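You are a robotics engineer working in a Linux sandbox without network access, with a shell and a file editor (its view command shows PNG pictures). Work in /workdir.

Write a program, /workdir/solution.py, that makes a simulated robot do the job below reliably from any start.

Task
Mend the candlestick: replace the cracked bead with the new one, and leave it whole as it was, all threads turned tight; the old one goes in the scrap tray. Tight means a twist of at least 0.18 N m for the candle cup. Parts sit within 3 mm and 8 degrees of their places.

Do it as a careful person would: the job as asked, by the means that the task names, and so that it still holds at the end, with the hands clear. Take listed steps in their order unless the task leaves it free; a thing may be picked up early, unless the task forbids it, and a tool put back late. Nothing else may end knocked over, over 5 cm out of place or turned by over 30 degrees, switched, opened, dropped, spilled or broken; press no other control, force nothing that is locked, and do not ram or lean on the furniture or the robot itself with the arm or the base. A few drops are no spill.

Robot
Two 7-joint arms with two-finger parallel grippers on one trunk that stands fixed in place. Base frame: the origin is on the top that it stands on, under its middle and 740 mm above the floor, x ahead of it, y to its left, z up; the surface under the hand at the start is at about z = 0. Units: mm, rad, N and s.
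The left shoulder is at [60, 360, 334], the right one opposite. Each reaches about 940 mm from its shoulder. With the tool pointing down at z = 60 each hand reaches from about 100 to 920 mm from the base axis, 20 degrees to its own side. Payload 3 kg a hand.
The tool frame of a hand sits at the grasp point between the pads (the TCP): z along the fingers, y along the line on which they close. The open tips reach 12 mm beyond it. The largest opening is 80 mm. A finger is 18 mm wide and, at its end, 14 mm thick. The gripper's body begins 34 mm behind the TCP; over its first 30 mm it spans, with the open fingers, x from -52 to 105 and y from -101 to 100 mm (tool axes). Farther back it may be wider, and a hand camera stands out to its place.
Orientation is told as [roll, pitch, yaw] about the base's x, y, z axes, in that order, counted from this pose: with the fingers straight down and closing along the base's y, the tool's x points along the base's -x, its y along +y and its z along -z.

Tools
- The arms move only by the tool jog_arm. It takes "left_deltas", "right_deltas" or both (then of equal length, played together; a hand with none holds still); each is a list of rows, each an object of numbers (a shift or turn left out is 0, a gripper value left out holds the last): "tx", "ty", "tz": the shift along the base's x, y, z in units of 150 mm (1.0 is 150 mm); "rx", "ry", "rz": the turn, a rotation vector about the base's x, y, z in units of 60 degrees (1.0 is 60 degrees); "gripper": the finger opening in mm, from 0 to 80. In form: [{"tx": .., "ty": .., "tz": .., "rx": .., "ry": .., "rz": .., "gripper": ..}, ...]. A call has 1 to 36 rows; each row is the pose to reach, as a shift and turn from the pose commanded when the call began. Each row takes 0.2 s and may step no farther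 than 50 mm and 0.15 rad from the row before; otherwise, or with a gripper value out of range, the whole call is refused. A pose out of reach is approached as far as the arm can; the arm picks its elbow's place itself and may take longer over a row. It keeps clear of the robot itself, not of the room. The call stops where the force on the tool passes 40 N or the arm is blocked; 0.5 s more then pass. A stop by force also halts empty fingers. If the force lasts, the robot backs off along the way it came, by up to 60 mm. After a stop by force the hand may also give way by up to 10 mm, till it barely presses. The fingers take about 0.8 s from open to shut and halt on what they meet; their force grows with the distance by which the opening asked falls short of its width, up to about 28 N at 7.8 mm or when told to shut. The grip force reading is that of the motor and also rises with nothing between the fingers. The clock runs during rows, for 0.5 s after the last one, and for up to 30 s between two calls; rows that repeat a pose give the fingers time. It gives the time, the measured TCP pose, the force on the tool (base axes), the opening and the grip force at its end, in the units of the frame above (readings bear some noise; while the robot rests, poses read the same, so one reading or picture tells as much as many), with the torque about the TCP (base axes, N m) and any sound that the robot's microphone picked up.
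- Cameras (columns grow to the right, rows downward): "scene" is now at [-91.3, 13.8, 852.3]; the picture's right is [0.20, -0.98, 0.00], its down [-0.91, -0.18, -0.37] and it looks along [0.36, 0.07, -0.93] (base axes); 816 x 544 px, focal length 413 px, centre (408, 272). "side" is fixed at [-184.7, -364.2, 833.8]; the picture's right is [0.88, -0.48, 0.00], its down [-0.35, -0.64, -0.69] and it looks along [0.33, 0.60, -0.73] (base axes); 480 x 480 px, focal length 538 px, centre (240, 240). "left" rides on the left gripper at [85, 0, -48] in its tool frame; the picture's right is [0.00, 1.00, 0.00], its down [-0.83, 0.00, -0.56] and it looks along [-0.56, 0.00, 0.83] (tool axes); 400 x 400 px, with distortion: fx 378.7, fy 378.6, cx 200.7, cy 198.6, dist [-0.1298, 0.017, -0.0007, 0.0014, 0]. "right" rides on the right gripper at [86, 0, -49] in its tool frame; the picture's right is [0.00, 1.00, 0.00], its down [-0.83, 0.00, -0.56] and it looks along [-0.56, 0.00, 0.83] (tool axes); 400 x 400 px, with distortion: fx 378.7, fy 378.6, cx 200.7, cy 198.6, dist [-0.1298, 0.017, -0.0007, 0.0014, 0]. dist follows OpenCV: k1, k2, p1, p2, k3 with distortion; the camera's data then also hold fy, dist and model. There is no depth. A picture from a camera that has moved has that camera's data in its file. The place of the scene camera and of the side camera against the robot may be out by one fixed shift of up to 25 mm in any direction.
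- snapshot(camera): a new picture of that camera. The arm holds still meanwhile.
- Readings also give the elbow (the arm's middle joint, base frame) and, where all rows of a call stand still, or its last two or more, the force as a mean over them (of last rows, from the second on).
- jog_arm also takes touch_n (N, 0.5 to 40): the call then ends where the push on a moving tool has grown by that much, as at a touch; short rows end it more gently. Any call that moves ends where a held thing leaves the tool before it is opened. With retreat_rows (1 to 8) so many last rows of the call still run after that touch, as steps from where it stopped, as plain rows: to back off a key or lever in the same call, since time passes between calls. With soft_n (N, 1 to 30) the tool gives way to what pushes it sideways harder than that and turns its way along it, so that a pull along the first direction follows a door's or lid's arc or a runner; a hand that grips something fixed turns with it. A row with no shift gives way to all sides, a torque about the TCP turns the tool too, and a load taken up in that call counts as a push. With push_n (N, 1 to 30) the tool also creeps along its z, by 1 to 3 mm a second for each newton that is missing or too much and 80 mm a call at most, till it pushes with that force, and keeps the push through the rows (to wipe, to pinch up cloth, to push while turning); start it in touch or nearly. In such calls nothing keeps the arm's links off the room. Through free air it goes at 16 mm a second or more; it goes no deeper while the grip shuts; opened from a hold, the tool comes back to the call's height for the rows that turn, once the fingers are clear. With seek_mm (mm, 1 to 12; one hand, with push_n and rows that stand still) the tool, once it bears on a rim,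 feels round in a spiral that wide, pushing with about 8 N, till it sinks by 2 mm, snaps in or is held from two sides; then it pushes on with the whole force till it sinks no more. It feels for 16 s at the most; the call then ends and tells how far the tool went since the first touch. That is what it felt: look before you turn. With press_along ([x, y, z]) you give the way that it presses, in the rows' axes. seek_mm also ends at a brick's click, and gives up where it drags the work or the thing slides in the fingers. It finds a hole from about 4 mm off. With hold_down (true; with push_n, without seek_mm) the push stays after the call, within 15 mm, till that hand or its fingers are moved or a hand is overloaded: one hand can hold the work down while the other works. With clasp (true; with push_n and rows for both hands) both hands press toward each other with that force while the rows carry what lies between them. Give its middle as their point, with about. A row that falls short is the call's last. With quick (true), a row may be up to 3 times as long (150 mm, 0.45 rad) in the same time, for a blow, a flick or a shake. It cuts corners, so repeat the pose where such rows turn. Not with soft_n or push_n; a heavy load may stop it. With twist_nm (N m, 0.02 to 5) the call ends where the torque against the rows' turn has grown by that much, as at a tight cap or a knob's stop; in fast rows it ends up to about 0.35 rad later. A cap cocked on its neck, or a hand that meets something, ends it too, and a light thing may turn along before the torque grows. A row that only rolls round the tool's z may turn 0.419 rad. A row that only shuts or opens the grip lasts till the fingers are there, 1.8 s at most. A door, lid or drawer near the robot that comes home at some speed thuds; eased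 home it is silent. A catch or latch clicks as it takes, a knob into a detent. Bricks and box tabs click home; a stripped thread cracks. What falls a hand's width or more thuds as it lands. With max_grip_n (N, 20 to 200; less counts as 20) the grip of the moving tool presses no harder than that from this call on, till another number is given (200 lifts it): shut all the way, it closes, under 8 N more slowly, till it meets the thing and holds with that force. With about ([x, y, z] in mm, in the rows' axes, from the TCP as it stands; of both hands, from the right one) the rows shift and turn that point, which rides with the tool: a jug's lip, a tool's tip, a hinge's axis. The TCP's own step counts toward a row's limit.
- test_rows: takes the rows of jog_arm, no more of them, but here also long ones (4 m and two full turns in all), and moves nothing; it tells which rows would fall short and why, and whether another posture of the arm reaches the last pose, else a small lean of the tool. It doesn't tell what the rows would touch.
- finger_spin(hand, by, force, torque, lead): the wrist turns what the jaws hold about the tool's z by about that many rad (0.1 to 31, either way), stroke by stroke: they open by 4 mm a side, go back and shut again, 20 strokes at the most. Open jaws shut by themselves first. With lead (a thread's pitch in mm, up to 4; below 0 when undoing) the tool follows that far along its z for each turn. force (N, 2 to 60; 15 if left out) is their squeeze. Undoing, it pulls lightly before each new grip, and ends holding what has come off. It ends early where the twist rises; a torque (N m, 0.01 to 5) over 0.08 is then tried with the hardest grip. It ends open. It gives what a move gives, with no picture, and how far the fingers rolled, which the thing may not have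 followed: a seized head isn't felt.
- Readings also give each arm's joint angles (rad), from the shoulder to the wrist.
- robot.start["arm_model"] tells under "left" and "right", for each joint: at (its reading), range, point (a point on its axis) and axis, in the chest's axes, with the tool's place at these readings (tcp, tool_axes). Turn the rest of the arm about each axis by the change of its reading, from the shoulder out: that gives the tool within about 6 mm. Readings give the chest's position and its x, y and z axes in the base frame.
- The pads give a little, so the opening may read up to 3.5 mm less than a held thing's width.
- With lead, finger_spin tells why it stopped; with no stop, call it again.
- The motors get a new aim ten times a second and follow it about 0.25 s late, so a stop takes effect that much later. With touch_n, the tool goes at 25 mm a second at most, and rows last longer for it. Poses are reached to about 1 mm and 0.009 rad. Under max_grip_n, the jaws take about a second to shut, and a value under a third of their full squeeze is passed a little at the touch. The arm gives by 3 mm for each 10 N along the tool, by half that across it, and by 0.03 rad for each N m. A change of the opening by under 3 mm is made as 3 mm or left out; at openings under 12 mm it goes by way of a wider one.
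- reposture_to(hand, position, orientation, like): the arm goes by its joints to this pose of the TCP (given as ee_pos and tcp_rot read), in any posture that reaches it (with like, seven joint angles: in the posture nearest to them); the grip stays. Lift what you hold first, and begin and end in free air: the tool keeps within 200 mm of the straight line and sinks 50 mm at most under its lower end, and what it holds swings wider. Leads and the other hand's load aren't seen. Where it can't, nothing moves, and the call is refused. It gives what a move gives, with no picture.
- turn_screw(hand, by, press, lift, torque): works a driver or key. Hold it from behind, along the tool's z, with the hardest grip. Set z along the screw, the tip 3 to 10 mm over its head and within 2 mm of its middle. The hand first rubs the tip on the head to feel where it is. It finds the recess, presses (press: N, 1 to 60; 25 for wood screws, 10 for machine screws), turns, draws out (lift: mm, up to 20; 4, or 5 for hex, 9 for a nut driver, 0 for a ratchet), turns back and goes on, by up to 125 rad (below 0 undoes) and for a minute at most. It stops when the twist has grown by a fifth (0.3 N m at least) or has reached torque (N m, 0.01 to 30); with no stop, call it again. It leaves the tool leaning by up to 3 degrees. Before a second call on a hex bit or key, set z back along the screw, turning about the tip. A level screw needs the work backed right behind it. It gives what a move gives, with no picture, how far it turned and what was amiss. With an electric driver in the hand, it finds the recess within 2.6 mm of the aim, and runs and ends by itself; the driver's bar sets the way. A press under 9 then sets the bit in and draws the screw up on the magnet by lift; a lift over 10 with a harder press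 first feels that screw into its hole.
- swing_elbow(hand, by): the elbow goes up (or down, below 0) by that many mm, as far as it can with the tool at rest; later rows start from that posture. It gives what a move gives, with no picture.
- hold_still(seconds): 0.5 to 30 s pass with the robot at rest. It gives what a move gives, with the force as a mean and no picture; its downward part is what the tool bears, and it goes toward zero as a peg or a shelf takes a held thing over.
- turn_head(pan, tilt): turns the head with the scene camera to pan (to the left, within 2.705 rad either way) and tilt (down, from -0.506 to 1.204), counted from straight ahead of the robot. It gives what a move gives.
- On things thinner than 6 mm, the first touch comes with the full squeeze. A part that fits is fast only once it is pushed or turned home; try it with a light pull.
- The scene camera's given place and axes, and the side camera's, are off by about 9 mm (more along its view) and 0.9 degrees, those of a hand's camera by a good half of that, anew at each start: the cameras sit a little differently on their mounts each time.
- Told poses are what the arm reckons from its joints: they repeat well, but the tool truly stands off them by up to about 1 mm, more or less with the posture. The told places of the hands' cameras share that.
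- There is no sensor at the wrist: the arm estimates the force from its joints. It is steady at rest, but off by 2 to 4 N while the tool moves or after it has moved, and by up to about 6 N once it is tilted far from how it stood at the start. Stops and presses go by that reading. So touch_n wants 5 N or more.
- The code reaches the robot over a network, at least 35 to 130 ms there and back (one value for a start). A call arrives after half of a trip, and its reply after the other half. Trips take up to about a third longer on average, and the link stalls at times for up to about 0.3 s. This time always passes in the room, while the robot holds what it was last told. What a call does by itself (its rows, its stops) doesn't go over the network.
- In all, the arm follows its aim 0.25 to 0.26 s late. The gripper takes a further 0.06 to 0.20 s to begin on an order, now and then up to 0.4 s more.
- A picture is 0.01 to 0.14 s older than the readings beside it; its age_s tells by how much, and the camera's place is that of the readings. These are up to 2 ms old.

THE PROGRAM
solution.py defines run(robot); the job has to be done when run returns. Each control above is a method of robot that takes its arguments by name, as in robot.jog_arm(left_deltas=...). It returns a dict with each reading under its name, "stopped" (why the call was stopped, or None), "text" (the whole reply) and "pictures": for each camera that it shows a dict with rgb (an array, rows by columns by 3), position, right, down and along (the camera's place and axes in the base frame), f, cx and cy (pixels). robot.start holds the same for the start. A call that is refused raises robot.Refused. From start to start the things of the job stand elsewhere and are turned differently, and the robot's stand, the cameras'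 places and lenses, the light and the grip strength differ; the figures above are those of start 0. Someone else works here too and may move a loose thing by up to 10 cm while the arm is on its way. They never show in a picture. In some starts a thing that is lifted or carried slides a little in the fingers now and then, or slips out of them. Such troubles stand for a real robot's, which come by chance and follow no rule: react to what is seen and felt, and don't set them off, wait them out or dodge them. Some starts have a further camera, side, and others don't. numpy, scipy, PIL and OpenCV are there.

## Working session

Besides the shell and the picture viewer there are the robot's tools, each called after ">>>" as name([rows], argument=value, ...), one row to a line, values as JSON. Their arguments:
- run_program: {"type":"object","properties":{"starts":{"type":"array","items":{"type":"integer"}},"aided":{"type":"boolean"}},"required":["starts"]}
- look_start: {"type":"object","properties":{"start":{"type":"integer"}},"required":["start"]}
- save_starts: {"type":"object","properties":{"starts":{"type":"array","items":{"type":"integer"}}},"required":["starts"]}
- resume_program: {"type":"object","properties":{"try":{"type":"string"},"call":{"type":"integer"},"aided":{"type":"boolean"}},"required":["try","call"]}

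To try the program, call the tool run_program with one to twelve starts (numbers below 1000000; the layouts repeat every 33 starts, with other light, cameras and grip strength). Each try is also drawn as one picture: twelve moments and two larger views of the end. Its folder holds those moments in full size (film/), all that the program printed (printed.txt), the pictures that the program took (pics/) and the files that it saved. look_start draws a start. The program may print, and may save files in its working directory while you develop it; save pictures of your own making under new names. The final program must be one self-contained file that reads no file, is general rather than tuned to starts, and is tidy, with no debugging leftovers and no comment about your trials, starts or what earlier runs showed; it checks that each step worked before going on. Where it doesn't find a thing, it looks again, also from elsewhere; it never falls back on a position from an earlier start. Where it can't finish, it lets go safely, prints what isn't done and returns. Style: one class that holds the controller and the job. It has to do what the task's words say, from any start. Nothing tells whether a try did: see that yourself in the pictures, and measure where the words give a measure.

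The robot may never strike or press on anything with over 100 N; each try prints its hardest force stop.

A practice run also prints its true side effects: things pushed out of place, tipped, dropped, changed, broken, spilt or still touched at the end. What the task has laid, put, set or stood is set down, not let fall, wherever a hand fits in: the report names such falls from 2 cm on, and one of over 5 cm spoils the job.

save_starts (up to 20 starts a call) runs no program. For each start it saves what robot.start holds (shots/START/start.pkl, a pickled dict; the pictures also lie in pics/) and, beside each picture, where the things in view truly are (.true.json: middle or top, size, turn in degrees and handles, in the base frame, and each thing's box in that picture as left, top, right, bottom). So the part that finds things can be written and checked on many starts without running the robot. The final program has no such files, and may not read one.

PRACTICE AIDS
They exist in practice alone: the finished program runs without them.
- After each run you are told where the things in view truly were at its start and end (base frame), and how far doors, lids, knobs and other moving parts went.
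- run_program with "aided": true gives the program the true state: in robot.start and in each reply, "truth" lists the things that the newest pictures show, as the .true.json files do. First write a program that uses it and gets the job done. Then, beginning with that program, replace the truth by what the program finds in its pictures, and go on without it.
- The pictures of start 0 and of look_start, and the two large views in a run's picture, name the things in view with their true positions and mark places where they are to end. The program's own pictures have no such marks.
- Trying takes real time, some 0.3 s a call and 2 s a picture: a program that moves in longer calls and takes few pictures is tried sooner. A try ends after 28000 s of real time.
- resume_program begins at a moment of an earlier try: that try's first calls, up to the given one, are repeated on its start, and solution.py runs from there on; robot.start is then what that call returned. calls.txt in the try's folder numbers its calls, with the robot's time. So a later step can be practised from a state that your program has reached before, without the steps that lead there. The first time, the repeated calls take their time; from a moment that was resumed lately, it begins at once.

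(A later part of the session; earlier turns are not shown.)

```bash
cd /workdir && ls && wc -l src/*.py && cat src/a1_head.py src/a2_shapes.py
```

```text
dev
exp
mont.py
pics
runs
shots
solution.py
solution_base30.py
src
src_ctx3
src_ctx4
src_ctx5
src_ctx6
src_ctx7
src_old
start0
summ.py
view
   99 src/a1_head.py
   25 src/a2_shapes.py
  411 src/b_plan.py
  258 src/c_see.py
  212 src/d_look.py
  411 src/e_job.py
 1416 total
"""Mend the candlestick: swap its cracked bead for the new one and screw the cup tight again.

Lengths are in mm and angles in rad, in the robot's base frame unless said otherwise.
"""
import math
from operator import itemgetter

import cv2
import numpy as np
from scipy.optimize import least_squares
from scipy.spatial.distance import cdist
from scipy.spatial.transform import Rotation

first = itemgetter(0)

HANDS = ("right", "left")
UP = np.array([0.0, 0.0, 1.0])
DOWN = np.diag([-1.0, 1.0, -1.0])

# The arms: joints turn about z and y in turn, each a link's offset from the one before.
SHOULDER = {"left": np.array([60.0, 360, 334]), "right": np.array([60.0, -360, 334])}
SENSE = {"left": np.array([-1.0, 1, -1, 1, -1, 1, -1]), "right": np.ones(7)}
LINKS = np.array([[0, 0, 0], [0, 0, 0], [0, 0, 0], [82.5, 0, 316], [-82.5, 0, 384], [0, 0, 0], [-88, 0, 207]])
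EFFORT = np.array([1.0, 1.5, 1.0, 1.5, 0.6, 0.6, 0.35])
ELBOW_BEND = 0.9

# The posture of an idle arm, and how it changes as the shoulder turns under the resting hand.
REST = np.array([0, -0.37, -0.49, 2.35, 0, 1.78, 0])
SWIVEL = np.array([1, 0.17, -1.13, -0.1, 0, 0.29, 0])

# Balls that cover the right arm (link, x, y, z, radius), of which the left is the mirror image,
# and a hand (x, y, z, radius in the tool frame).
ARM = np.array([
    (0, 0, -82, -20, 58), (0, -10, -30, -45, 60), (1, 0, 80, 15, 60), (1, 0, 30, 50, 60), (1, 0, 0, 130, 58),
    (1, 0, 0, 200, 58), (2, 0, 0, 250, 55), (2, 45, 30, 290, 55), (2, 82, 55, 316, 56),
    (3, 0, -55, 0, 56), (3, -45, -30, 35, 55), (3, -82, 0, 75, 57), (4, 0, 0, -240, 57), (4, 0, 35, -185, 50),
    (4, 0, 75, -135, 38), (4, 0, 85, -90, 38), (4, 0, 88, -50, 40), (4, 0, 82, 0, 50), (4, 0, 30, 0, 50),
    (5, 0, 0, 0, 48), (5, -45, 0, 0, 48), (5, -88, 0, -32, 50), (5, -88, 0, 20, 46), (6, 0, 0, -137, 46),
    (6, 0, -50, -128, 26), (6, 0, -74, -126, 25), (6, 0, 60, -96, 12), (6, 0, 88, -96, 14)])
PALM = np.array(
    [(0, y, -50, 17) for y in (-86, -58, -29, 0, 29, 58, 86)] + [(0, y, -80, 21) for y in (-81, -41, 0, 41, 81)]
    + [(0, 0, -105, 32), (-40, 0, -58, 16), (-40, 0, -76, 16), (42, 0, -85, 9), (60, 0, -77, 9)]
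    + [(x, 0, z, 14) for x in (82, 96) for z in (-52, -69)], float)
FINGER = np.array([(0, 7, 3, 9), (0, 9, -11, 12), (0, 12, -25, 14)], float)

# How far from the TCP a part's middle may lie for the pads to hold it (tool axes).
PADS = np.array([6.5, 5, 9.5])

# Upright prisms (x, y, yaw, half length, half width, rounding, foot, top): the robot's stand, the
# arms' plates and the bounds of the room that the arms keep to.
FIXED = np.array(
    [(0, 0, 0, 0, 0, 50, 0, 46), (0, 0, 0, 0, 0, 42, 46, 92), (-21, 0, 0, 90, 20, 6, 91, 106),
     (1550, 0, 0, 1000, 2000, 0, 0, 2000), (-1290, 0, 0, 1000, 2000, 0, 0, 2000), (-1110, 0, 0, 1000, 2000, 0, 0, 290)]
    + [prism for side in (-1, 1)
       for prism in ((19, 360 * side, 0, 83, 65, 30, 0, 25), (0, 1520 * side, 0, 2000, 1000, 0, 0, 220))])

# Balls that cover the mast, the head and the arms' pedestals, and how far a hand has to keep from the robot.
TRUNK = np.array(
    [(-8 - 152 * t, 0, 110 + 740 * t, 20) for t in np.linspace(0, 1, 24)] + [(-140, 0, 860, 110)]
    + [ball for side in (-1, 1) for ball in [(23, 348 * side, 47, 86), (63, 351 * side, 102, 86)]
       + [(60, 358 * side, z, 60) for z in (165, 200, 235, 270)]])
BERTH = 12

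# What the arms keep above until the table has been seen.
UNSEEN = (380, 0, 0, 230, 520, 0, 0, 270)

# The hand's camera and its line of sight, in the tool frame.
LENS, SIGHT = np.array([86.0, 0, -49]), np.array([-0.56, 0, 0.83])

# The parts: radius, height, height of the middle on the whole candlestick, width between the
# fingers, where the middle lies in the tool frame when held, the lean of the tool that keeps the
# palm clear of the rod, and by how much that lean may be missed.
PARTS = {
    "large": dict(radius=23, height=42, seat=51),
    "cracked": dict(radius=20, height=36, seat=90, width=40, hold=(2, 0, 1.5), lean=0.7, askew=0.2),
    "new": dict(radius=20, height=36, seat=90, width=40, hold=(3.5, 0, 2), lean=0.7, askew=0.2),
    "flat": dict(radius=22, height=19, seat=117.5, width=44, hold=(-1, 0, 2.4), lean=0.7, askew=0.2),
    "small": dict(radius=17, height=26, seat=140, width=34, hold=(0, 0, 1.2), lean=0.7, askew=0.2),
    "cup": dict(radius=18, height=40, seat=173, width=30, hold=(0, 0, 6), lean=0.0, askew=0.06),
}
# The tilts in which a fallen part may lie, and how far off them.
CUP_TILTS, BEAD_TILTS = ((1.465, np.pi), 1e-4), ((0.5, 0.95, 1.5), 0.3)

NAMES = {"stick": "the candlestick", "tray": "the scrap tray", "cup": "the candle cup",
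         **{name: f"the {name} bead" for name in ("cracked", "new", "flat", "small")}}
FOUND = ("large", "cracked", "flat", "small", "cup")
MENDED = ("large", "new", "flat", "small", "cup")
ROD_TOP = 162
THREAD = 3
TIGHT = 0.18
TRAY = (60, 50, 24, 4)
LEAFLET = (210, 96, 265)
MIDDLE = np.array([170.0, 0, 0])
LEAFLET_SITE = (np.array([450.0, 50, 0]), 300)
YAWS = np.arange(24) * np.pi / 12
LEANS = np.array([-0.55, -0.4, -0.2, 0, 0.35, 0.55, 0.7, 0.85, 0.95, 1.05])
TABLE_LEANS = (-0.45, 0.9)
BACK_OFF, CRUISE = 60, 45
MOST_STEPS, MOST_TROUBLES = 200, 30
# Shapes as convex pieces turned on a lathe (radius and height about the middle), and the rings
# on their ends (radius, height, shade inside, least cosine of the view from which they show).
SHAPES = {name: [[(PARTS[name]["radius"] * math.cos(a), PARTS[name]["height"] / 2 * math.sin(a) / math.sin(arc))
                  for a in np.linspace(-arc, arc, 21)]]
          for name, arc in dict(large=1.15, cracked=1.12, new=1.12, flat=1.0, small=0.96).items()}
SHAPES["cup"] = [[(9.5, -20), (9.5, -14)], [(9.5, -14), (15, -8), (15, 16)], [(15, 16), (18, 20)]]
SHAPES["foot"] = [[(51, 0), (52, 2), (52, 11), (47, 16)]]
RINGS = {name: [(radius, end * (part["height"] / 2 - depth), None, 0.4) for end in (1, -1)
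                for radius, depth in ((3.55, 0.7), (4.35, 0))] for name, part in PARTS.items()}
RINGS["cup"] = [(11.5, 20, "dark", 0.25)]
RINGS["rod"] = [(2.2, ROD_TOP, "bright", 0.97)]

# Colours as stretches in the plane of log(red / green) and log(blue / green), and their spread.
TABLE_COLOUR = np.array([0.265, -0.225])
COLOURS = {
    "large": ((-0.45, 0.0), (-1.8, 0.1), 0.17),
    "cracked": ((0.55, 0.25), (1.5, 0.6), 0.13),
    "new": ((0.55, 0.25), (1.5, 0.6), 0.13),
    "flat": ((0.04, -0.16), (0.09, -0.36), 0.055),
    "small": ((0.3, 0.4), (0.55, 1.2), 0.15),
    "cup": ((0.35, -0.75), (0.55, -1.6), 0.22),
    "tray": ((0.7, 0.0), (1.7, -0.2), 0.1),
    "paper": ((0.0, -0.03), (0.04, -0.11), 0.05),
    "table": ((0.21, -0.15), (0.31, -0.26), 0.05),
}
```

```bash
cd /workdir && cat src/e_job.py
```

```text
    # ------------------------------------------------------------------ handling the parts

    @staticmethod
    def paths(places, turns, rise=0):
        """For each pose, the tool's path in along its own axis and then straight up by rise."""
        back = turns[:, :, 2] * BACK_OFF
        ups = [places + height * UP for height in np.linspace(0, rise, 4)[1:] if rise]
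        return np.stack([places - back, places - back / 2, places, *ups], 1)

    @staticmethod
    def finger_drop(name, turns):
        """How far the lowest corner of the fingers lies under the TCP when they stand around a part."""
        return 9 * abs(turns[..., 2, 0]) + (PARTS[name]["width"] / 2 + 22) * abs(turns[..., 2, 1]) - 12 * turns[..., 2, 2]

    def grasp(self, name, centre, turns):
        """Where the TCP goes to take a part, high enough for the fingers to clear the table."""
        places = centre - turns @ PARTS[name]["hold"]
        places[..., 2] = np.maximum(places[..., 2], TRAY[3] * self.in_tray(centre) + self.finger_drop(name, turns) + 1.3)
        return places

    def holding(self):
        return self.reading("opening") > 10

    def snug(self):
        """Whether the fingers stand as far apart as the held part is wide."""
        return -5 < self.reading("opening") - PARTS[self.held[0]]["width"] < 1.5

    def seize(self, name, centre, axis, turn):
        """Go in from the look-out pose and shut the fingers on a part."""
        place = self.grasp(name, centre, turn)
        self.grip(PARTS[name]["width"] + 16)
        self.slide(place - (BACK_OFF - 8) * turn[:, 2], turn)
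        if self.reach(place, turn, 6, touch_n=10):
            self.grip(0)
            here, axes = self.pose()
            self.held = name, (centre - here) @ axes * [1, 0, 1], axis @ axes
            if self.snug():
                return
        elif name in self.loose:
            self.doubt(name)
        self.let_go(name)
        raise RuntimeError(f"the fingers missed {NAMES[name]}")

    def let_go(self, name):
        """Open the fingers and draw them back along their own line."""
        self.grip(PARTS[name]["width"] + 14)
        self.held = None
        place, turn = self.pose()
        self.slide(place - BACK_OFF * turn[:, 2], step=15)

    def take_bead(self, name):
        """Lift the top bead off the rod."""
        part = PARTS[name]
        planned, turns = self.stick + part["seat"] * UP, self.aim(YAWS, part["lean"])
        rise = ROD_TOP + 12 + part["height"] / 2 - part["seat"]
        paths = self.paths(self.grasp(name, planned, turns), turns, rise)
        turn = turns[self.enter(self.ways(paths, turns[:, None], name, part["width"] + 16))]
        centre = self.sight_stick(self.view())
        if np.linalg.norm(centre - planned) > 6:
            return
        self.seize(name, centre, UP, turn)
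        self.stack.pop()
        self.check(not self.slide(self.pose()[0] + rise * UP, turn, 7), f"{NAMES[name]} didn't come off cleanly")

    def upper(self, name, along):
        """A part's axis in the tool frame; of a bead's two ends, the one that is easier to turn up."""
        easiest = UP @ self.aim(0, np.mean(TABLE_LEANS))
        return along if name == "cup" else np.where((along @ easiest)[..., None] < 0, -along, along)

    def grasps(self, name, yaws, tips):
        """Tool axes, tipped sideways by tips, with which to take a loose part, and the ways to them."""
        part, (centre, axis) = PARTS[name], self.loose[name]
        leant = self.spin(0, np.array(tips)[:, None]) @ self.aim(0, LEANS)
        turns = (self.spin(2, yaws + math.atan2(axis[1], axis[0]))[:, None, None] @ leant).reshape(-1, 3, 3)
        places, along = self.grasp(name, centre, turns), self.upper(name, axis @ turns)
        askew = np.arccos((along @ (UP @ self.aim(0, part["lean"]))).clip(-1, 1))
        lean = np.arctan2(along[:, 0], -along[:, 2])
        costs = 12 * askew + 10 * (askew > part["askew"] - 0.03) + 40 * abs(lean - lean.clip(*TABLE_LEANS))
        costs += 40 * (abs(along[:, 1]) - 0.2).clip(0)
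        on_pads = (abs(np.einsum("ni,nij->nj", centre - places, turns)) < PADS).all(1)
        keep = on_pads & (abs(along[:, 1]) < (0.15 + max(tips) if name == "cup" else 0.75))
        turns, paths = turns[keep], self.paths(places[keep], turns[keep])
        return turns, self.ways(paths, turns[:, None], name, part["width"] + 16, costs[keep])

    def pick(self, name, make_room=True):
        """Take up a loose part, as nearly as can be in the way that the rod needs, or a neighbour that hems it in."""
        planned, axis = self.loose[name]
        turns, ways = self.grasps(name, YAWS, [0.0])
        if not ways:
            turns, ways = self.grasps(name, np.r_[YAWS, YAWS + YAWS[1] / 2], [-0.22, -0.11, 0.0, 0.11, 0.22])
        if not ways and np.linalg.norm(self.sight_loose(self.watch(planned, 220, 0.7)[0], name)[0] - planned) > 2:
            return
        for other, (centre, _) in self.loose.items():
            if not ways and make_room and other != name and np.linalg.norm(centre - planned) < 100 and not self.in_tray(centre):
                self.shunned += [planned, centre]
                self.pick(other, False)
                return
        turn = turns[self.enter(ways)]
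        centre, seen = self.sight_loose(self.view(), name)
        if np.linalg.norm(centre - planned) > 6 or (seen @ axis if name == "cup" else abs(seen @ axis)) < 0.97:
            return
        self.seize(name, centre, turn @ self.upper(name, seen @ turn), turn)
        del self.loose[name]
        if not self.fit_for_rod():
            self.shunned.append(centre)
        self.check(not self.slide(self.pose()[0] - BACK_OFF * turn[:, 2], step=12), f"{NAMES[name]} didn't come up cleanly")

    def uprights(self, yaws):
        """Tool axes that hold the part upright."""
        axis = self.held[2]
        level = self.aim(0, math.atan2(axis[0], -axis[2]))
        return self.spin(2, yaws) @ self.frame(level @ axis).T @ level

    def landing(self, spot, turn):
        """Where the TCP stands when the held part rests at spot."""
        name, centre, axis = self.held
        place = self.resting(name, spot, turn @ axis) - turn @ centre
        place[2] = max(place[2], TRAY[3] * self.in_tray(spot) + self.finger_drop(name, turn) + 1.3)
        return place

    def carry(self, spots, costs):
        """Bring the held part over the best of some spots, as upright as can be; gives that spot and the tool's axes.

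        A cup that can't be stood up is laid with its mouth toward the hand, from where the next grasp can do it.
        """
        (name, _, axis), yaws = self.held, YAWS[::2] if len(spots) > 3 else YAWS
        tilts = np.arccos((self.aim(0, LEANS) @ axis)[:, 2].clip(-1, 1))
        leans = LEANS[np.argsort(np.where((name == "cup") & (tilts > 0.4), 1 + abs(tilts - 1.9), tilts))]
        for turns in (self.uprights(yaws), *self.aim(yaws, leans[:, None])):
            places = np.array([self.landing(spot, turn) for spot in spots for turn in turns])
            turns, extra = np.tile(turns, (len(spots), 1, 1)), np.repeat(costs, len(yaws))
            ways = self.ways(self.paths(places, turns), turns[:, None], None, PARTS[name]["width"] + 14, extra)
            if ways:
                break
        row = self.enter(ways)
        return spots[row // len(yaws)], turns[row]

    def set_down(self, spot, turn):
        """Lower the held part till it rests at spot, let go of it and see how it lies."""
        name = self.held[0]
        place = self.landing(spot, turn)
        if not self.slide(place - 9 * turn[:, 2] + 2 * UP, turn, 12, touch_n=14):
            self.slide(np.array([*place[:2], place[2] + 3]), turn, 5, touch_n=10)
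            self.slide(place - 0.7 * UP, turn, 1.5, touch_n=6)
        self.check(self.holding(), f"{NAMES[name]} has left the fingers")
        if self.pose()[0][2] > place[2] + 12:
            self.slide(place - BACK_OFF * turn[:, 2], turn)
            self.doubt(name)
            raise RuntimeError(f"something is in the way of {NAMES[name]}")
        self.let_go(name)
        self.loose[name] = self.resting(name, spot, UP), UP
        self.sight_loose(self.view(), name)

    def bare(self, view, spots, radius):
        """Whether a picture shows nothing but the table's top and known things around each spot."""
        patch = np.concatenate([self.ring(radius * share, 0) for share in (0.3, 0.65, 1)])
        known = np.maximum(self.likeness(view, "table"), self.outlines(view, [], self.bodies())[1])
        return (self.sample(known, self.project(view, spots[:, None] + patch)) > 0.15).mean(1) > 0.93

    def on_table(self, spots):
        """Whether spots lie amid the things that stand on the table, and so can't be beyond its edge."""
        feet = [np.array([(x, y, 0) for x in (0, 130) for y in (-360, 360)]), self.stick + self.ring(60, 0)]
        if self.tray is not None:
            feet.append([*self.tray[:2], 0] + self.ring(TRAY[1], 0))
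        if self.leaflet is not None:
            feet.append([*self.leaflet[:2], 0] + np.outer((-1, 1), self.spin(2, self.leaflet[2])[:, 0] * LEAFLET[0]))
        hull = cv2.convexHull(np.concatenate(feet)[:, :2].astype(np.float32))
        return np.array([cv2.pointPolygonTest(hull, (float(x), float(y)), False) >= 0 for x, y, _ in spots])

    def park(self):
        """Stand the held part on a free spot of the table."""
        spots = self.grid(MIDDLE + [40, 0, 0], 330, 30)[:, 0]
        spots = spots[self.on_table(spots) & self.bare(self.overview, spots, 50)]
        room = self.gaps(np.c_[spots + 20 * UP, np.zeros(len(spots))], self.obstacles())
        free = (room > 45) & np.array([not self.in_tray(spot) for spot in spots])
        if "new" in self.loose:
            room = np.minimum(room, np.linalg.norm(spots - self.loose["new"][0], axis=1) - 50)
        costs = np.linalg.norm(spots - self.stick, axis=1) / 70 + 150 / room.clip(10, 90)
        for centre in self.shunned:
            costs += 12 * np.exp(-((spots - centre)[:, :2] ** 2).sum(1) / 50 ** 2)
        best = []
        for i in np.argsort(costs):
            if free[i] and len(best) < 16 and (np.linalg.norm(spots[best] - spots[i], axis=1) > 40).all():
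                best.append(i)
        self.check(best, "no spot of the table is free")
        spot, turn = self.carry(spots[best], costs[best])
        view = self.view()
        self.shunned.append(spot)
        if self.bare(view, spot[None], 26)[0]:
            self.sight_held(view)
            self.set_down(spot, turn)
            self.shunned.pop()
        else:
            for name in ["tray", *self.loose]:
                self.notice(view, name, spot, 100)

    def scrap(self):
        """Lay the cracked bead in the tray."""
        planned = np.array([*self.tray[:2], 0])
        shifts = np.array([[0.0, 0, 0], [22, 0, 0], [-22, 0, 0]]) @ self.spin(2, self.tray[2]).T
        spot, turn = self.carry(planned + shifts, np.array([0, 1.5, 1.5]))
        view = self.view()
        if not self.notice(view, "tray", planned, 130):
            self.miss("tray", planned)
        if np.linalg.norm(self.tray[:2] - planned[:2]) > 5:
            return
        self.sight_held(view)
        self.set_down(spot + [*self.tray[:2], 0] - planned, turn)

    def fit_for_rod(self):
        """Whether the held part sits so between the fingers that it can go on the rod."""
        name, _, axis = self.held
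        return self.snug() and axis @ (UP @ self.aim(0, PARTS[name]["lean"])) > math.cos(PARTS[name]["askew"])

    def over_rod(self, turn, gap):
        """Where the TCP stands when the held part's lower opening is gap over the rod's tip."""
        name, centre, axis = self.held
        return self.stick + (ROD_TOP + gap) * UP - turn @ (centre - axis * PARTS[name]["height"] / 2)

    def thread(self):
        """Bring the held part over the rod and lower it to its seat."""
        name, part, planned = self.held[0], PARTS[self.held[0]], self.stick
        depth = ROD_TOP + part["height"] / 2 - part["seat"] - THREAD * (name == "cup")
        turns = self.uprights(YAWS)
        hover = self.over_rod(turns, 10)
        aside = hover - 32 * turns[:, :, 0] * [1, 1, 0] / np.linalg.norm(turns[:, :2, 0], axis=1)[:, None]
        paths = np.concatenate([aside[:, None], self.paths(self.over_rod(turns, -depth), turns, depth + 10)[:, ::-1]], 1)
        self.enter(self.ways(paths, turns[:, None], self.stack[-1], part["width"] + 14))
        view = self.view()
        made_out = self.sight_held(view)
        self.sight_stick(view)
        if not (made_out and self.fit_for_rod()) or self.misses % 5 == 4:
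            self.misses += 1
            return self.park()
        if np.linalg.norm(self.stick - planned) > 6:
            return None
        turn = self.pose()[1]
        turn = self.frame(turn @ self.held[2]).T @ turn
        across = turn[:, 1] if self.misses % 10 > 4 else np.cross(turn[:, 1], UP)
        tip = self.over_rod(turn, 0) + (0, 0, 0.9, -0.9, 0)[self.misses % 5] * across
        self.check(not self.slide(tip + 10 * UP, turn) and self.reach(tip + 3 * UP, turn), "can't get over the rod")
        self.slide(tip - min(depth + 1.5, 9) * UP, turn, 1.5, touch_n=12)
        if tip[2] - self.pose()[0][2] < min(depth - 3, 5) and not (name == "cup" and self.lifts_stick()):
            self.misses += 1
            self.slide(tip + 10 * UP, turn, 6)
            raise RuntimeError(f"{NAMES[name]} didn't find the rod")
        for _ in range(3):
            if self.pose()[0][2] > tip[2] - depth + 1.5:
                self.slide(tip - depth * UP, turn, 5, touch_n=10)
        self.check(self.snug(), f"{NAMES[name]} has slipped in the fingers")
        self.misses = 0
        self.stack.append(name)
        self.let_go(name)
        self.sight_stick(self.view())
        return None

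    # ------------------------------------------------------------------ the cup's thread

    def strokes(self, angle):
        """The ways to turn the cup by angle, or by as much of it as the arm can, and that much."""
        place = self.stick + (PARTS["cup"]["seat"] + PARTS["cup"]["hold"][2]) * UP
        for span in angle * np.array([1, 2 / 3, 1 / 3]):
            angles = np.r_[0, 0, np.linspace(0, span, math.ceil(abs(span) / 0.4) + 1)]
            heights = np.r_[BACK_OFF, BACK_OFF / 2, angles[2:] * 0]
            paths = np.tile(place + heights[:, None] * UP, (len(YAWS), 1, 1))
            ways = self.ways(paths, self.aim(YAWS[:, None] + angles, 0.0), "cup", 50, 3 * abs(angle - span))
            if ways:
                break
        return ways, span

    def stroke(self, angle, step):
        """Take the cup and turn it by angle, or as far as the arm can, pressing the foot to the table.

        Gives the cup's height before the stroke, or None where the candlestick had been moved.
        """
        planned, (ways, span) = self.stick, self.strokes(angle)
        turn = self.aim(YAWS[self.enter(ways)], 0.0)
        centre = self.sight_stick(self.view())
        if np.linalg.norm(self.stick - planned) > 6:
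            return None
        self.seize("cup", centre, UP, turn)
        self.held = None
        if self.roll(span, step, 4, push_n=float(np.clip(0.42 * self.reading("grip_force"), 10, 14))):
            self.let_go("cup")
            raise RuntimeError("the stroke on the cup was stopped")
        self.wound -= span
        return centre[2]

    def unscrew(self):
        """Turn the cup back by a stroke, and lift it off once its thread should have run out."""
        height = self.stroke(np.pi, 0.3) if self.seat else self.stroke(0.9, 0.08)
        if height is None:
            return
        self.seat = self.seat or height
        if self.wound > -1:
            self.let_go("cup")
            return
        self.held = "cup", np.array(PARTS["cup"]["hold"], float), UP @ self.pose()[1]
        if self.lifts_stick():
            self.let_go("cup")
            self.wound = np.pi
            raise RuntimeError("the cup is still on its thread")
        self.stack.pop()
        self.wound = 0.0
        self.slide(self.pose()[0] + 18 * UP, step=8)

    def lifts_stick(self):
        """Lift the cup a little and see whether the candlestick comes along; if so, set it down again."""
        start, turn = self.pose()
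        self.reach(start + 12 * UP, turn, 3)
        view, standing = self.view(), self.stick
        merits = []
        for self.stick in (standing + 10 * UP, standing):
            merits.append(self.fit_stick([view], self.stack[:4], (7, 4, 2.5))[1][:-1].sum())
        if merits[0] > merits[1]:
            self.slide(start, turn, 2, touch_n=10)
        return merits[0] > merits[1]

    def tighten(self):
        """Screw the cup on by a stroke, short and slow near its seat, and measure the twist."""
        left = THREAD * 2 * np.pi - self.wound
        height = self.stroke(-min(left, np.pi), 0.3) if left > 0.5 else self.stroke(-0.45, 0.06)
        if height is None:
            return
        loaded = self.reading("moment")[2]
        self.grip(PARTS["cup"]["width"] + 14)
        twist = loaded - self.reading("moment")[2]
        self.let_go("cup")
        if left <= 0.5 and height > self.seat + 1.5 and twist < TIGHT:
            self.wound -= np.pi
        elif left <= 0.5 and twist > TIGHT:
            self.twists.append(twist)
        if len(self.twists) > 1 and sum(self.twists) > 2.75 * TIGHT:
            self.twists.pop(0)
            self.check(self.sight_stick(self.view())[2] < self.seat + 1.5, "the cup isn't down on its seat")
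            self.tight = True

    # ------------------------------------------------------------------ the job

    def next_step(self):
        """Do what the state of the work calls for."""
        if self.held and not self.holding():
            self.lost.insert(0, self.held[0])
            self.let_go(self.held[0])
        if "cracked" in self.loose:
            self.scrapped = self.in_tray(self.loose["cracked"][0], 15)
        due = MENDED[len(self.stack)] if self.scrapped and len(self.stack) < len(MENDED) else None
        if self.overview is None:
            self.survey()
        elif self.swap and self.held:
            self.park()
        elif self.swap:
            self.take_over(HANDS[1 - HANDS.index(self.hand)])
        elif "stick" in self.lost:
            self.search("stick")
        elif self.hand not in self.calibrated:
            self.calibrate()
        elif self.lost:
            self.search(self.lost[0])
        elif self.held and self.held[0] == "cracked":
            self.scrap()
        elif self.held and self.held[0] == due and self.fit_for_rod():
            self.thread()
        elif self.held:
            self.park()
        elif "cracked" in self.stack and self.stack[-1] == "cup":
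            self.unscrew()
        elif "cracked" in self.stack:
            self.take_bead(self.stack[-1])
        elif not self.scrapped:
            self.pick("cracked")
        elif due:
            self.pick(due)
        else:
            self.tighten()

    def attempt(self, step):
        """Run a step, and learn from its trouble if it has any."""
        self.entered = []
        try:
            step()
        except (RuntimeError, LookupError, ValueError, cv2.error, self.robot.Refused) as trouble:
            print(f"Trouble: {trouble}.")
            self.troubles += 1
            for joints in self.entered:
                self.shun(joints)
            self.swap = self.swap or isinstance(trouble, LookupError)

    def lay_aside(self):
        """Lower the held part straight down till it touches something, and let go of it."""
        place, turn = self.pose()
        self.slide(self.landing(place * [1, 1, 0], turn) * UP + place * [1, 1, 0], turn, touch_n=8)
        self.let_go(self.held[0])

    def run(self):
        for _ in range(MOST_STEPS):
            if not self.tight and self.troubles < MOST_TROUBLES:
                self.attempt(self.next_step)
        for step in (self.park, self.park, self.lay_aside):
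            if self.held and self.holding():
                self.attempt(step)
        self.held = None
        self.attempt(self.stand_by)
        undone = [f"{NAMES[name]} isn't on the rod" for name in MENDED if name not in self.stack]
        undone += ["the cracked bead isn't in the tray"] * (not self.scrapped) + ["the cup isn't tight"] * (not self.tight)
        print(f"Not done: {'; '.join(undone)}." if undone else "The candlestick is mended.")


def run(robot):
    Mender(robot).run()
```

```bash
cd /workdir && cat src/b_plan.py
```

```text
class Mender:
    """Holds the controller (kinematics, planning, moves, vision) and the job."""

    def __init__(self, robot):
        self.robot = robot
        self.now = robot.start
        self.limits = np.array(robot.start["arm_model"]["right"]["range"])
        self.limits[3, 0] = ELBOW_BEND
        self.rng = np.random.default_rng(0)
        self.hand = HANDS[0]
        self.commanded = self.pose()
        self.cast = {}
        self.mount = {camera: np.zeros(6) for camera in (*HANDS, "scene")}
        self.overview = None
        self.surveyed = None
        self.calibrated = set()
        self.stick = None
        self.tray = None
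        self.leaflet = None
        self.stack = list(FOUND)
        self.loose = {}
        self.held = None
        self.lost = []
        self.blanks = []
        self.shunned = []
        self.awkward = {hand: np.zeros((0, 7)) for hand in HANDS}
        self.entered = []
        self.misses = 0
        self.troubles = 0
        self.swap = False
        self.wound = THREAD * 2 * np.pi + 0.7
        self.seat = None
        self.twists = []
        self.scrapped = False
        self.tight = False

    # ------------------------------------------------------------------ kinematics

    @staticmethod
    def spin(axis, angle):
        """Rotation matrices about the x, y or z axis (0, 1, 2) for any array of angles."""
        angle = np.asarray(angle, float)
        turn = np.zeros(angle.shape + (3, 3))
        i, j = (axis + 1) % 3, (axis + 2) % 3
        turn[..., axis, axis] = 1
        turn[..., i, i] = turn[..., j, j] = np.cos(angle)
        turn[..., j, i] = np.sin(angle)
        turn[..., i, j] = -np.sin(angle)
        return turn

    def aim(self, yaw, lean):
        """The tool's axes with the fingers down, leant so that the camera rises, then turned."""
        return self.spin(2, yaw) @ self.spin(1, lean) @ DOWN

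    def chain(self, joints, hand=None):
        """Places and axes of an arm's seven links; the last is the tool."""
        hand = hand or self.hand
        joints = np.asarray(joints, float) * SENSE[hand]
        turn = np.broadcast_to(np.eye(3), joints.shape[:-1] + (3, 3))
        place, places, turns = SHOULDER[hand], [], []
        for k in range(7):
            place = place + turn @ LINKS[k]
            turn = turn @ self.spin(1 if k % 2 else 2, joints[..., k])
            places.append(place)
            turns.append(turn)
        return np.stack(places, -2), np.stack(turns, -3)

    def slack(self, joints):
        """How far the postures are from the nearest joint limit."""
        return np.minimum(joints - self.limits[:, 0], self.limits[:, 1] - joints).min(-1)

    def postures(self, place, turn):
        """Postures that reach a pose, one for each of many angles of the last joint."""
        q7 = np.linspace(*self.limits[6], 72) * SENSE[self.hand][6]
        wrist = turn @ self.spin(2, -q7)
        span = place - wrist @ LINKS[6] - SHOULDER[self.hand]
        upper, fore = np.linalg.norm(LINKS[3:5], axis=1)
        straight = math.atan2(LINKS[3, 0], LINKS[3, 2]) - math.atan2(LINKS[4, 0], LINKS[4, 2])
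        found = []
        with np.errstate(invalid="ignore", divide="ignore"):
            q4 = straight + np.arccos(((span ** 2).sum(1) - upper ** 2 - fore ** 2) / (2 * upper * fore))
            in_fore = self.spin(1, -q4) @ LINKS[3] + LINKS[4]
            in_wrist = np.einsum("nij,ni->nj", wrist, span)
            roll = np.arcsin(-in_wrist[:, 1] / in_fore[:, 0])
            for q5 in (roll, np.pi - roll):
                q6 = np.arctan2(in_fore[:, 0] * np.cos(q5), in_fore[:, 2]) - np.arctan2(in_wrist[:, 0], in_wrist[:, 2])
                arm = wrist @ self.spin(1, -q6) @ self.spin(2, -q5) @ self.spin(1, -q4)
                for s in (1, -1):
                    q1, q3 = np.arctan2(s * arm[:, 1, 2], s * arm[:, 0, 2]), np.arctan2(s * arm[:, 2, 1], -s * arm[:, 2, 0])
                    found.append(np.stack([q1, s * np.arccos(arm[:, 2, 2]), q3, q4, q5, q6, q7], 1))
        middle = self.limits.mean(1)
        found = (np.concatenate(found) * SENSE[self.hand] - middle + np.pi) % (2 * np.pi) - np.pi + middle
        return found[self.slack(found) > 0]

    def follow(self, joints, place, turn):
        """The postures in which short straight moves to these poses end."""
        for _ in range(2):
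            places, turns = self.chain(joints)
            axes = np.stack([turns[..., k, :, 1 if k % 2 else 2] for k in range(7)], -2) * SENSE[self.hand][:, None]
            rates = np.concatenate([np.cross(axes, places[..., 6:, :] - places) / 300, axes], -1)
            twist = np.cross(turns[..., 6, :, :], turn, axis=-2).sum(-1) / 2
            error = np.concatenate([(place - places[..., 6, :]) / 300, twist], -1)
            square = np.swapaxes(rates, -1, -2) @ rates + 1e-5 * np.eye(6)
            joints = joints + (rates @ np.linalg.solve(square, error[..., None]))[..., 0]
        return joints

    # ------------------------------------------------------------------ room around the arms

    def obstacles(self, spare=None):
        """Prisms and balls that this arm must keep off; spare names a part that it may touch."""
        prisms = [*FIXED, UNSEEN] if self.overview is None else list(FIXED)
        if self.stick is not None:
            prisms += [(*self.stick[:2], 0, 0, 0, 52, 0, 22), (*self.stick[:2], 0, 0, 0, 30, 0, 30)]
            if spare not in self.stack:
                prisms.append((*self.stick[:2], 0, 0, 0, 3, 0, ROD_TOP))
                for name in self.stack:
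                    part = PARTS[name]
                    prisms.append((*self.stick[:2], 0, 0, 0, part["radius"], 0, part["seat"] + part["height"] / 2))
        for name, (centre, _) in self.loose.items():
            if name != spare:
                prisms.append((*centre[:2], 0, 0, 0, PARTS[name]["radius"] + 2, 0, centre[2] + 20))
        if self.tray is not None:
            (x, y, yaw), (length, width, height, _) = self.tray, TRAY
            for u, v, a, b in ((length - 2, 0, 2, width), (2 - length, 0, 2, width),
                               (0, width - 2, length, 2), (0, 2 - width, length, 2)):
                prisms.append((*([x, y] + self.spin(2, yaw)[:2, :2] @ [u, v]), yaw, a, b, 0, 0, height))
        if self.leaflet is not None:
            length, depth, height = LEAFLET
            prisms += [(*self.leaflet, length, depth * (1 - t), 10, 0, height * (t + 1 / 8) + 8) for t in np.arange(8) / 8]
        other = HANDS[1 - HANDS.index(self.hand)]
        places, turns = self.chain(self.joints(other), other)
        balls = np.r_[self.arm_balls(places, turns, other), self.hand_balls(places[6], turns[6], 80)]
        return np.array(prisms, np.float32), np.r_[TRUNK, balls]

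    def arm_balls(self, places, turns, hand=None):
        link, offsets = ARM[:, 0], ARM[:, 1:4] * [1, SENSE[hand or self.hand][0], 1]
        centres = places[..., link, :] + np.einsum("...nij,nj->...ni", turns[..., link, :, :], offsets)
        return np.concatenate([centres, np.broadcast_to(ARM[:, 4:], centres.shape[:-1] + (1,))], -1)

    @staticmethod
    def hand_balls(place, turn, opening, load=0):
        """Balls that cover the palm, then the fingers, then a held thing of radius load."""
        finger = FINGER + [0, opening / 2, 0, 0]
        local = np.concatenate([PALM, finger, finger * [1, -1, 1, 1], [(0, 0, 0, load)]])
        centres = place[..., None, :] + local[:, :3] @ np.swapaxes(turn, -1, -2)
        return np.concatenate([centres, np.broadcast_to(local[:, 3:], centres.shape[:-1] + (1,))], -1)

    @staticmethod
    def gaps(balls, obstacles, berth=BERTH):
        """Each ball's distance from the nearest obstacle, the robot's own parts counting as wider by berth."""
        prisms, others = obstacles
        x, y, z = (balls[..., k, None].astype(np.float32) for k in range(3))
        x, y, cos, sin = x - prisms[:, 0], y - prisms[:, 1], np.cos(prisms[:, 2]), np.sin(prisms[:, 2])

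        def corner(a, b):
            return np.hypot(np.maximum(a, 0), np.maximum(b, 0)) + np.minimum(np.maximum(a, b), 0)

        side = corner(abs(x * cos + y * sin) - prisms[:, 3], abs(y * cos - x * sin) - prisms[:, 4]) - prisms[:, 5]
        solid = corner(side, np.maximum(prisms[:, 6] - z, z - prisms[:, 7]))
        round_ = (cdist(balls[..., :3].reshape(-1, 3), others[:, :3]) - others[:, 3]).min(1) - berth
        return np.minimum(solid.min(-1), round_.reshape(balls.shape[:-1])) - balls[..., 3]

    def arm_room(self, joints, obstacles):
        """The least distance of the arm's links from the obstacles, the table and each other."""
        places, turns = self.chain(joints)
        arm = self.arm_balls(places, turns)
        palm = self.hand_balls(places[..., 6, :], turns[..., 6, :, :], 80)[..., :len(PALM), :]
        moving = arm[..., 5:, :]
        room = np.minimum(self.gaps(moving, obstacles, 2), moving[..., 2] - moving[..., 3]).min(-1)
        for near, far, give in ((arm[..., :7, :], arm[..., 14:, :], -2), (arm[..., :7, :], palm, -4),
                                (arm[..., 12:18, :], palm[..., [0, 6, 7, 11, 18, 20], :], 15)):
            between = near[..., :, None, :] - far[..., None, :, :]
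            apart = np.linalg.norm(between[..., :3], axis=-1) - near[..., :, None, 3] - far[..., None, :, 3]
            room = np.minimum(room, apart.min((-1, -2)) + give)
        return room

    def rooms(self, joints, obstacles):
        """The room of a travelling arm, the hand's height over the cruising level, and the room of each of its balls."""
        places, turns = self.chain(joints)
        load = PARTS[self.held[0]]["radius"] + 10 if self.held else 0
        balls = self.hand_balls(places[..., 6, :], turns[..., 6, :, :], self.reading("opening"), load)
        height = (balls[..., 2] - balls[..., 3]).min(-1) - CRUISE
        return np.concatenate([np.stack([self.arm_room(joints, obstacles), height], -1), self.gaps(balls, obstacles)], -1)

    # ------------------------------------------------------------------ planning

    def ways(self, places, turns, spare=None, opening=80, extra=0.0):
        """Rate the ways in which an arm can follow one of several paths of the tool.

        places and turns hold one path to a row, extra a cost for each path. Gives a list of
        (cost, row, first posture), the best first.
        """
        turns = np.broadcast_to(turns, places.shape + (3,))
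        obstacles = self.obstacles(spare)
        balls = self.hand_balls(places, turns, opening)[..., :-1, :]
        palm = balls[..., :len(PALM), :]
        palm[..., 3] += 2
        room = np.minimum(self.gaps(balls, obstacles).min((1, 2)), (palm[..., 2] - palm[..., 3]).min((1, 2)))
        found = [(row, q) for row in np.flatnonzero(room > 2) for q in self.postures(places[row, 0], turns[row, 0])]
        if not found:
            return []
        rows, begin = (np.array(column) for column in zip(*found))
        here = self.joints()
        cost = (np.broadcast_to(extra, room.shape) + 6 / room.clip(2, 40))[rows]
        cost = cost + 0.5 * np.linalg.norm((begin - here) * EFFORT, axis=1) + 0.25 * (begin[:, [1, 2, 4]] ** 2).sum(1)
        cost += 3 * (abs(begin[:, 4]) > 1.8) + 3 * np.exp(-cdist(begin, self.awkward[self.hand], "sqeuclidean") / 0.3).sum(1)
        joints, worst = begin, np.zeros(len(rows))
        for k in range(places.shape[1]):
            after = self.follow(joints, places[rows, k], turns[rows, k])
            slack, clear = self.slack(after), self.arm_room(after, obstacles)
            worst = np.maximum(worst, 0.3 / slack.clip(0.01, 0.5) + 40 / clear.clip(1, 70))
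            keep = (slack > 0.04) & (clear > 12) & (abs(after - joints)[:, :6].max(1) < 0.35)
            rows, begin, cost, joints, worst = rows[keep], begin[keep], cost[keep], after[keep], worst[keep]
            if not len(rows):
                return []
        return [(cost[i] + worst[i], rows[i], begin[i]) for i in np.argsort(cost + worst)]

    def advance(self, begin, end, clear):
        """The share of each line from a posture in begin to one in end along which clear holds."""
        begin, end = np.broadcast_arrays(begin, end)
        step = 0.03 / (np.linalg.norm((end - begin) * EFFORT, axis=1) + 1e-6)
        done, going = np.zeros(len(begin)), np.arange(len(begin))
        while len(going):
            share = np.minimum(done[going, None] + step[going, None] * np.arange(1, 7), 1)
            passed = clear(begin[going, None] + share[..., None] * (end - begin)[going, None]).cumprod(1)
            done[going] = np.maximum(done[going], (share * passed).max(1))
            going = going[(passed[:, -1] > 0) & (share[:, -1] < 1)]
        return done

    def route(self, goal, barred):
        """Postures that lead to goal in straight lines of the joints, clear of things and of the barred postures.

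        Random branches grow from both ends till two of them can be joined, with less room asked as time goes on.
        """
        ends, obstacles = np.array([self.joints(), goal]), self.obstacles()
        at_ends, trees = self.rooms(ends, obstacles), [[[end]] for end in ends]

        def clear(joints):
            away = np.linalg.norm((joints[..., None, :] - ends) * EFFORT, axis=-1)
            free = (self.rooms(joints, obstacles) > (at_ends - 2 + 40 * away[..., None]).min(-2).clip(None, asked)).all(-1)
            for posture in barred:
                free &= np.linalg.norm((joints - posture) * EFFORT, axis=-1) >= (away.min(-1) / 2).clip(None, 0.3)
            return free

        old = [0, 0]
        for asked in np.r_[25, np.arange(25, 10, -1), np.full(45, 10)]:
            tips = [np.array([branch[-1] for branch in tree]) for tree in trees]
            apart = cdist(tips[0] * EFFORT, tips[1] * EFFORT)
            apart += self.rng.uniform(size=apart.shape)
            pairs = {(i, apart[i].argmin()) for i in range(old[0], len(tips[0]))}
            pairs |= {(apart[:, j].argmin(), j) for j in range(old[1], len(tips[1]))}
            near, far = np.array(sorted(pairs), int).reshape(-1, 2).T
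            joined = self.advance(tips[0][near], tips[1][far], clear) == 1
            paths = [trees[0][i] + trees[1][j][::-1] for i, j in zip(near[joined], far[joined])]
            if paths:
                return self.shorten(min(paths, key=self.length), clear)
            old = [len(tree) for tree in trees]
            for tree, known in zip(trees, tips):
                tree += [tree[stem] + [tip] for stem, tip in self.sprouts(known, clear)]
        return []

    def sprouts(self, known, clear, count=16):
        """Random postures, mostly with the hand higher, that can be reached from known ones: (which, posture)."""
        places, turns = (values[:, 6] for values in self.chain(known))
        weights = np.exp(places[:, 2].clip(0, 330) / 300)
        stems = self.rng.choice(len(known), count, p=weights / weights.sum())
        shifts = self.rng.normal(0, 40, (count, 3)) + 60 * UP * (places[stems, 2:] < 300)
        aims = self.follow(known[stems], places[stems] + shifts, turns[stems])
        aims += self.rng.normal(0, 0.7, (count, 7)) * self.rng.uniform(size=(count, 1)) ** 2 / EFFORT
        aims = aims.clip(self.limits[:, 0] + 0.2, self.limits[:, 1] - 0.2)
        return [(stem, known[stem] + (1 if share == 1 else 0.8 * share) * (aim - known[stem]))
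                for stem, aim, share in zip(stems, aims, self.advance(known[stems], aims, clear)) if share > 0.3]

    @staticmethod
    def length(path):
        return np.linalg.norm(np.diff(path, axis=0) * EFFORT, axis=1).sum()

    def shorten(self, path, clear):
        """Cut the corners of a path of postures and draw it taut; gives it without its first."""
        kept = path[:1]
        while len(path) > 1:
            reached = self.advance(path[0], np.array(path[1:]), clear) == 1
            path = path[1 + np.flatnonzero(reached).max(initial=0):]
            kept.append(path[0])
        for k in [*range(1, len(kept) - 1)] * 4:
            before, via, after = kept[k - 1:k + 2]
            trials = via + ((before + after) / 2 - via) * self.rng.uniform(-0.6, 1.2, (8, 7)).clip(0, 1)
            for end in (before, after):
                trials = trials[self.advance(end, trials, clear) == 1]
            kept[k] = min([via, *trials], key=lambda trial: self.length([before, trial, after]))
        return kept[1:]

    # ------------------------------------------------------------------ moves

    def reading(self, name, hand=None):
        return np.array(self.now[f"{hand or self.hand}_{name}"], float)

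    def joints(self, hand=None):
        return self.reading("joint angles", hand)

    def pose(self):
        return self.reading("ee_pos"), Rotation.from_euler("xyz", self.reading("tcp_rot")).as_matrix() @ DOWN

    def origin(self):
        """The pose from which rows count: the one last commanded, unless the tool didn't get there."""
        place, turn = self.pose()
        return self.commanded if np.linalg.norm(self.commanded[0] - place) < 2 else (place, turn)

    def jog(self, rows, **limits):
        """Play rows of (shift, turn vector); tells why the call was stopped, if it was."""
        keys, (place, turn) = ("tx", "ty", "tz", "rx", "ry", "rz"), self.origin()
        deltas = [dict(zip(keys, map(float, (*(shift / 150), *(twist * 3 / math.pi))))) for shift, twist in rows]
        self.now = self.robot.jog_arm(**{self.hand + "_deltas": deltas}, **limits)
        shift, twist = rows[-1]
        self.commanded = self.pose() if self.now["stopped"] else (place + shift, Rotation.from_rotvec(twist).as_matrix() @ turn)
        return self.now["stopped"]

    def slide(self, place, turn=None, step=25.0, **limits):
        """Move the tool along a straight line, by step mm a row."""
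        here, axes = self.origin()
        twist = np.zeros(3) if turn is None else Rotation.from_matrix(turn @ axes.T).as_rotvec()
        count = min(36, math.ceil(max(np.linalg.norm(place - here) / step, np.linalg.norm(twist) / 0.12, 1)))
        return self.jog([((place - here) * t, twist * t) for t in np.arange(1, count + 1) / count], **limits)

    def reach(self, place, turn, step=25.0, **limits):
        """Slide to a pose; tells whether the tool got there."""
        for _ in range(2):
            if self.slide(place, turn, step, **limits):
                break
            if np.linalg.norm(place - self.pose()[0]) < 2:
                return True
        return False

    def roll(self, angle, step, pause=0, **limits):
        """Turn the upright tool about its own axis, anticlockwise as seen from above."""
        count = math.ceil(abs(angle) / step)
        twist = -angle * self.pose()[1][:, 2]
        return self.jog([(np.zeros(3), twist * max(k, 0) / count) for k in range(1 - pause, count + 1)], **limits)

    def grip(self, opening):
        self.now = self.robot.jog_arm(**{self.hand + "_deltas": [{"gripper": float(opening)}]})

    def back_away(self):
        """Shift the tool a little, to where the arm has the most room."""
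        place, turn = self.pose()
        places = place + np.r_[self.ring(30, 0, 8), self.ring(21, 21, 8), [30 * UP]]
        joints = self.follow(np.tile(self.joints(), (len(places), 1)), places, turn)
        room = self.rooms(joints, self.obstacles()).min(-1) - 100 * (self.slack(joints) < 0)
        self.slide(places[room.argmax()], step=10)

    def shun(self, joints):
        """Remember a posture that brought trouble, so that others are preferred."""
        self.awkward[self.hand] = np.r_[self.awkward[self.hand], [joints]]

    def hop(self, joints):
        """Go by the joints to a nearby posture; tells whether the robot would."""
        place, turn = (values[6] for values in self.chain(joints))
        try:
            self.now = self.robot.reposture_to(hand=self.hand, position=place.tolist(), like=joints.tolist(),
                                               orientation=Rotation.from_matrix(turn @ DOWN).as_euler("xyz").tolist())
        except self.robot.Refused:
            return False
        self.commanded = place, turn
        self.check(not self.now["stopped"], f"the arm was stopped on its way: {self.now['stopped']}")
        return True

    def travel(self, goal):
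        """Take the arm to a posture, planning anew where it refuses a hop or strays; tells whether it got there."""
        barred = []
        for _ in range(5):
            path = [self.joints(), *self.route(goal, barred)]
            hops = [joints for here, via in zip(path, path[1:])
                    for joints in np.linspace(here, via, 2 + int(abs((via - here) * EFFORT).max() / 0.9))[1:]]
            for joints in hops:
                if not self.hop(joints):
                    barred.append((self.joints() + joints) / 2)
                    self.back_away()
                    break
                if joints is hops[-1]:
                    return abs(self.chain(self.joints())[0] - self.chain(goal)[0]).max() < 30
                if abs(self.joints() - joints).max() > 0.15:
                    break
            if not hops or len(barred) > 2:
                break
        return False

    def enter(self, ways):
        """Travel to the start of the best way that can be got to, and give its row."""
        tried = []
        for _, row, joints in ways:
            if len(tried) < 6 and all(abs(joints - other).max() > 0.4 for other in tried):
                if self.travel(joints):
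                    self.entered = [joints]
                    return row
                tried.append(joints)
                self.shun(joints)
        raise LookupError(f"the {self.hand} arm has no clear way there")

    @staticmethod
    def check(condition, trouble):
        if not condition:
            raise RuntimeError(trouble)

    def stand_by(self):
        """Hold the hand high at its own side, the narrow side of the shoulder toward the candlestick."""
        facing = 0.0
        if self.stick is not None:
            x, y, _ = self.stick - SHOULDER[self.hand]
            facing = math.atan2(y * SENSE[self.hand][0], x)
        self.enter((0, 0, REST + share * facing * SWIVEL) for share in (1, 0.6, 0))
```

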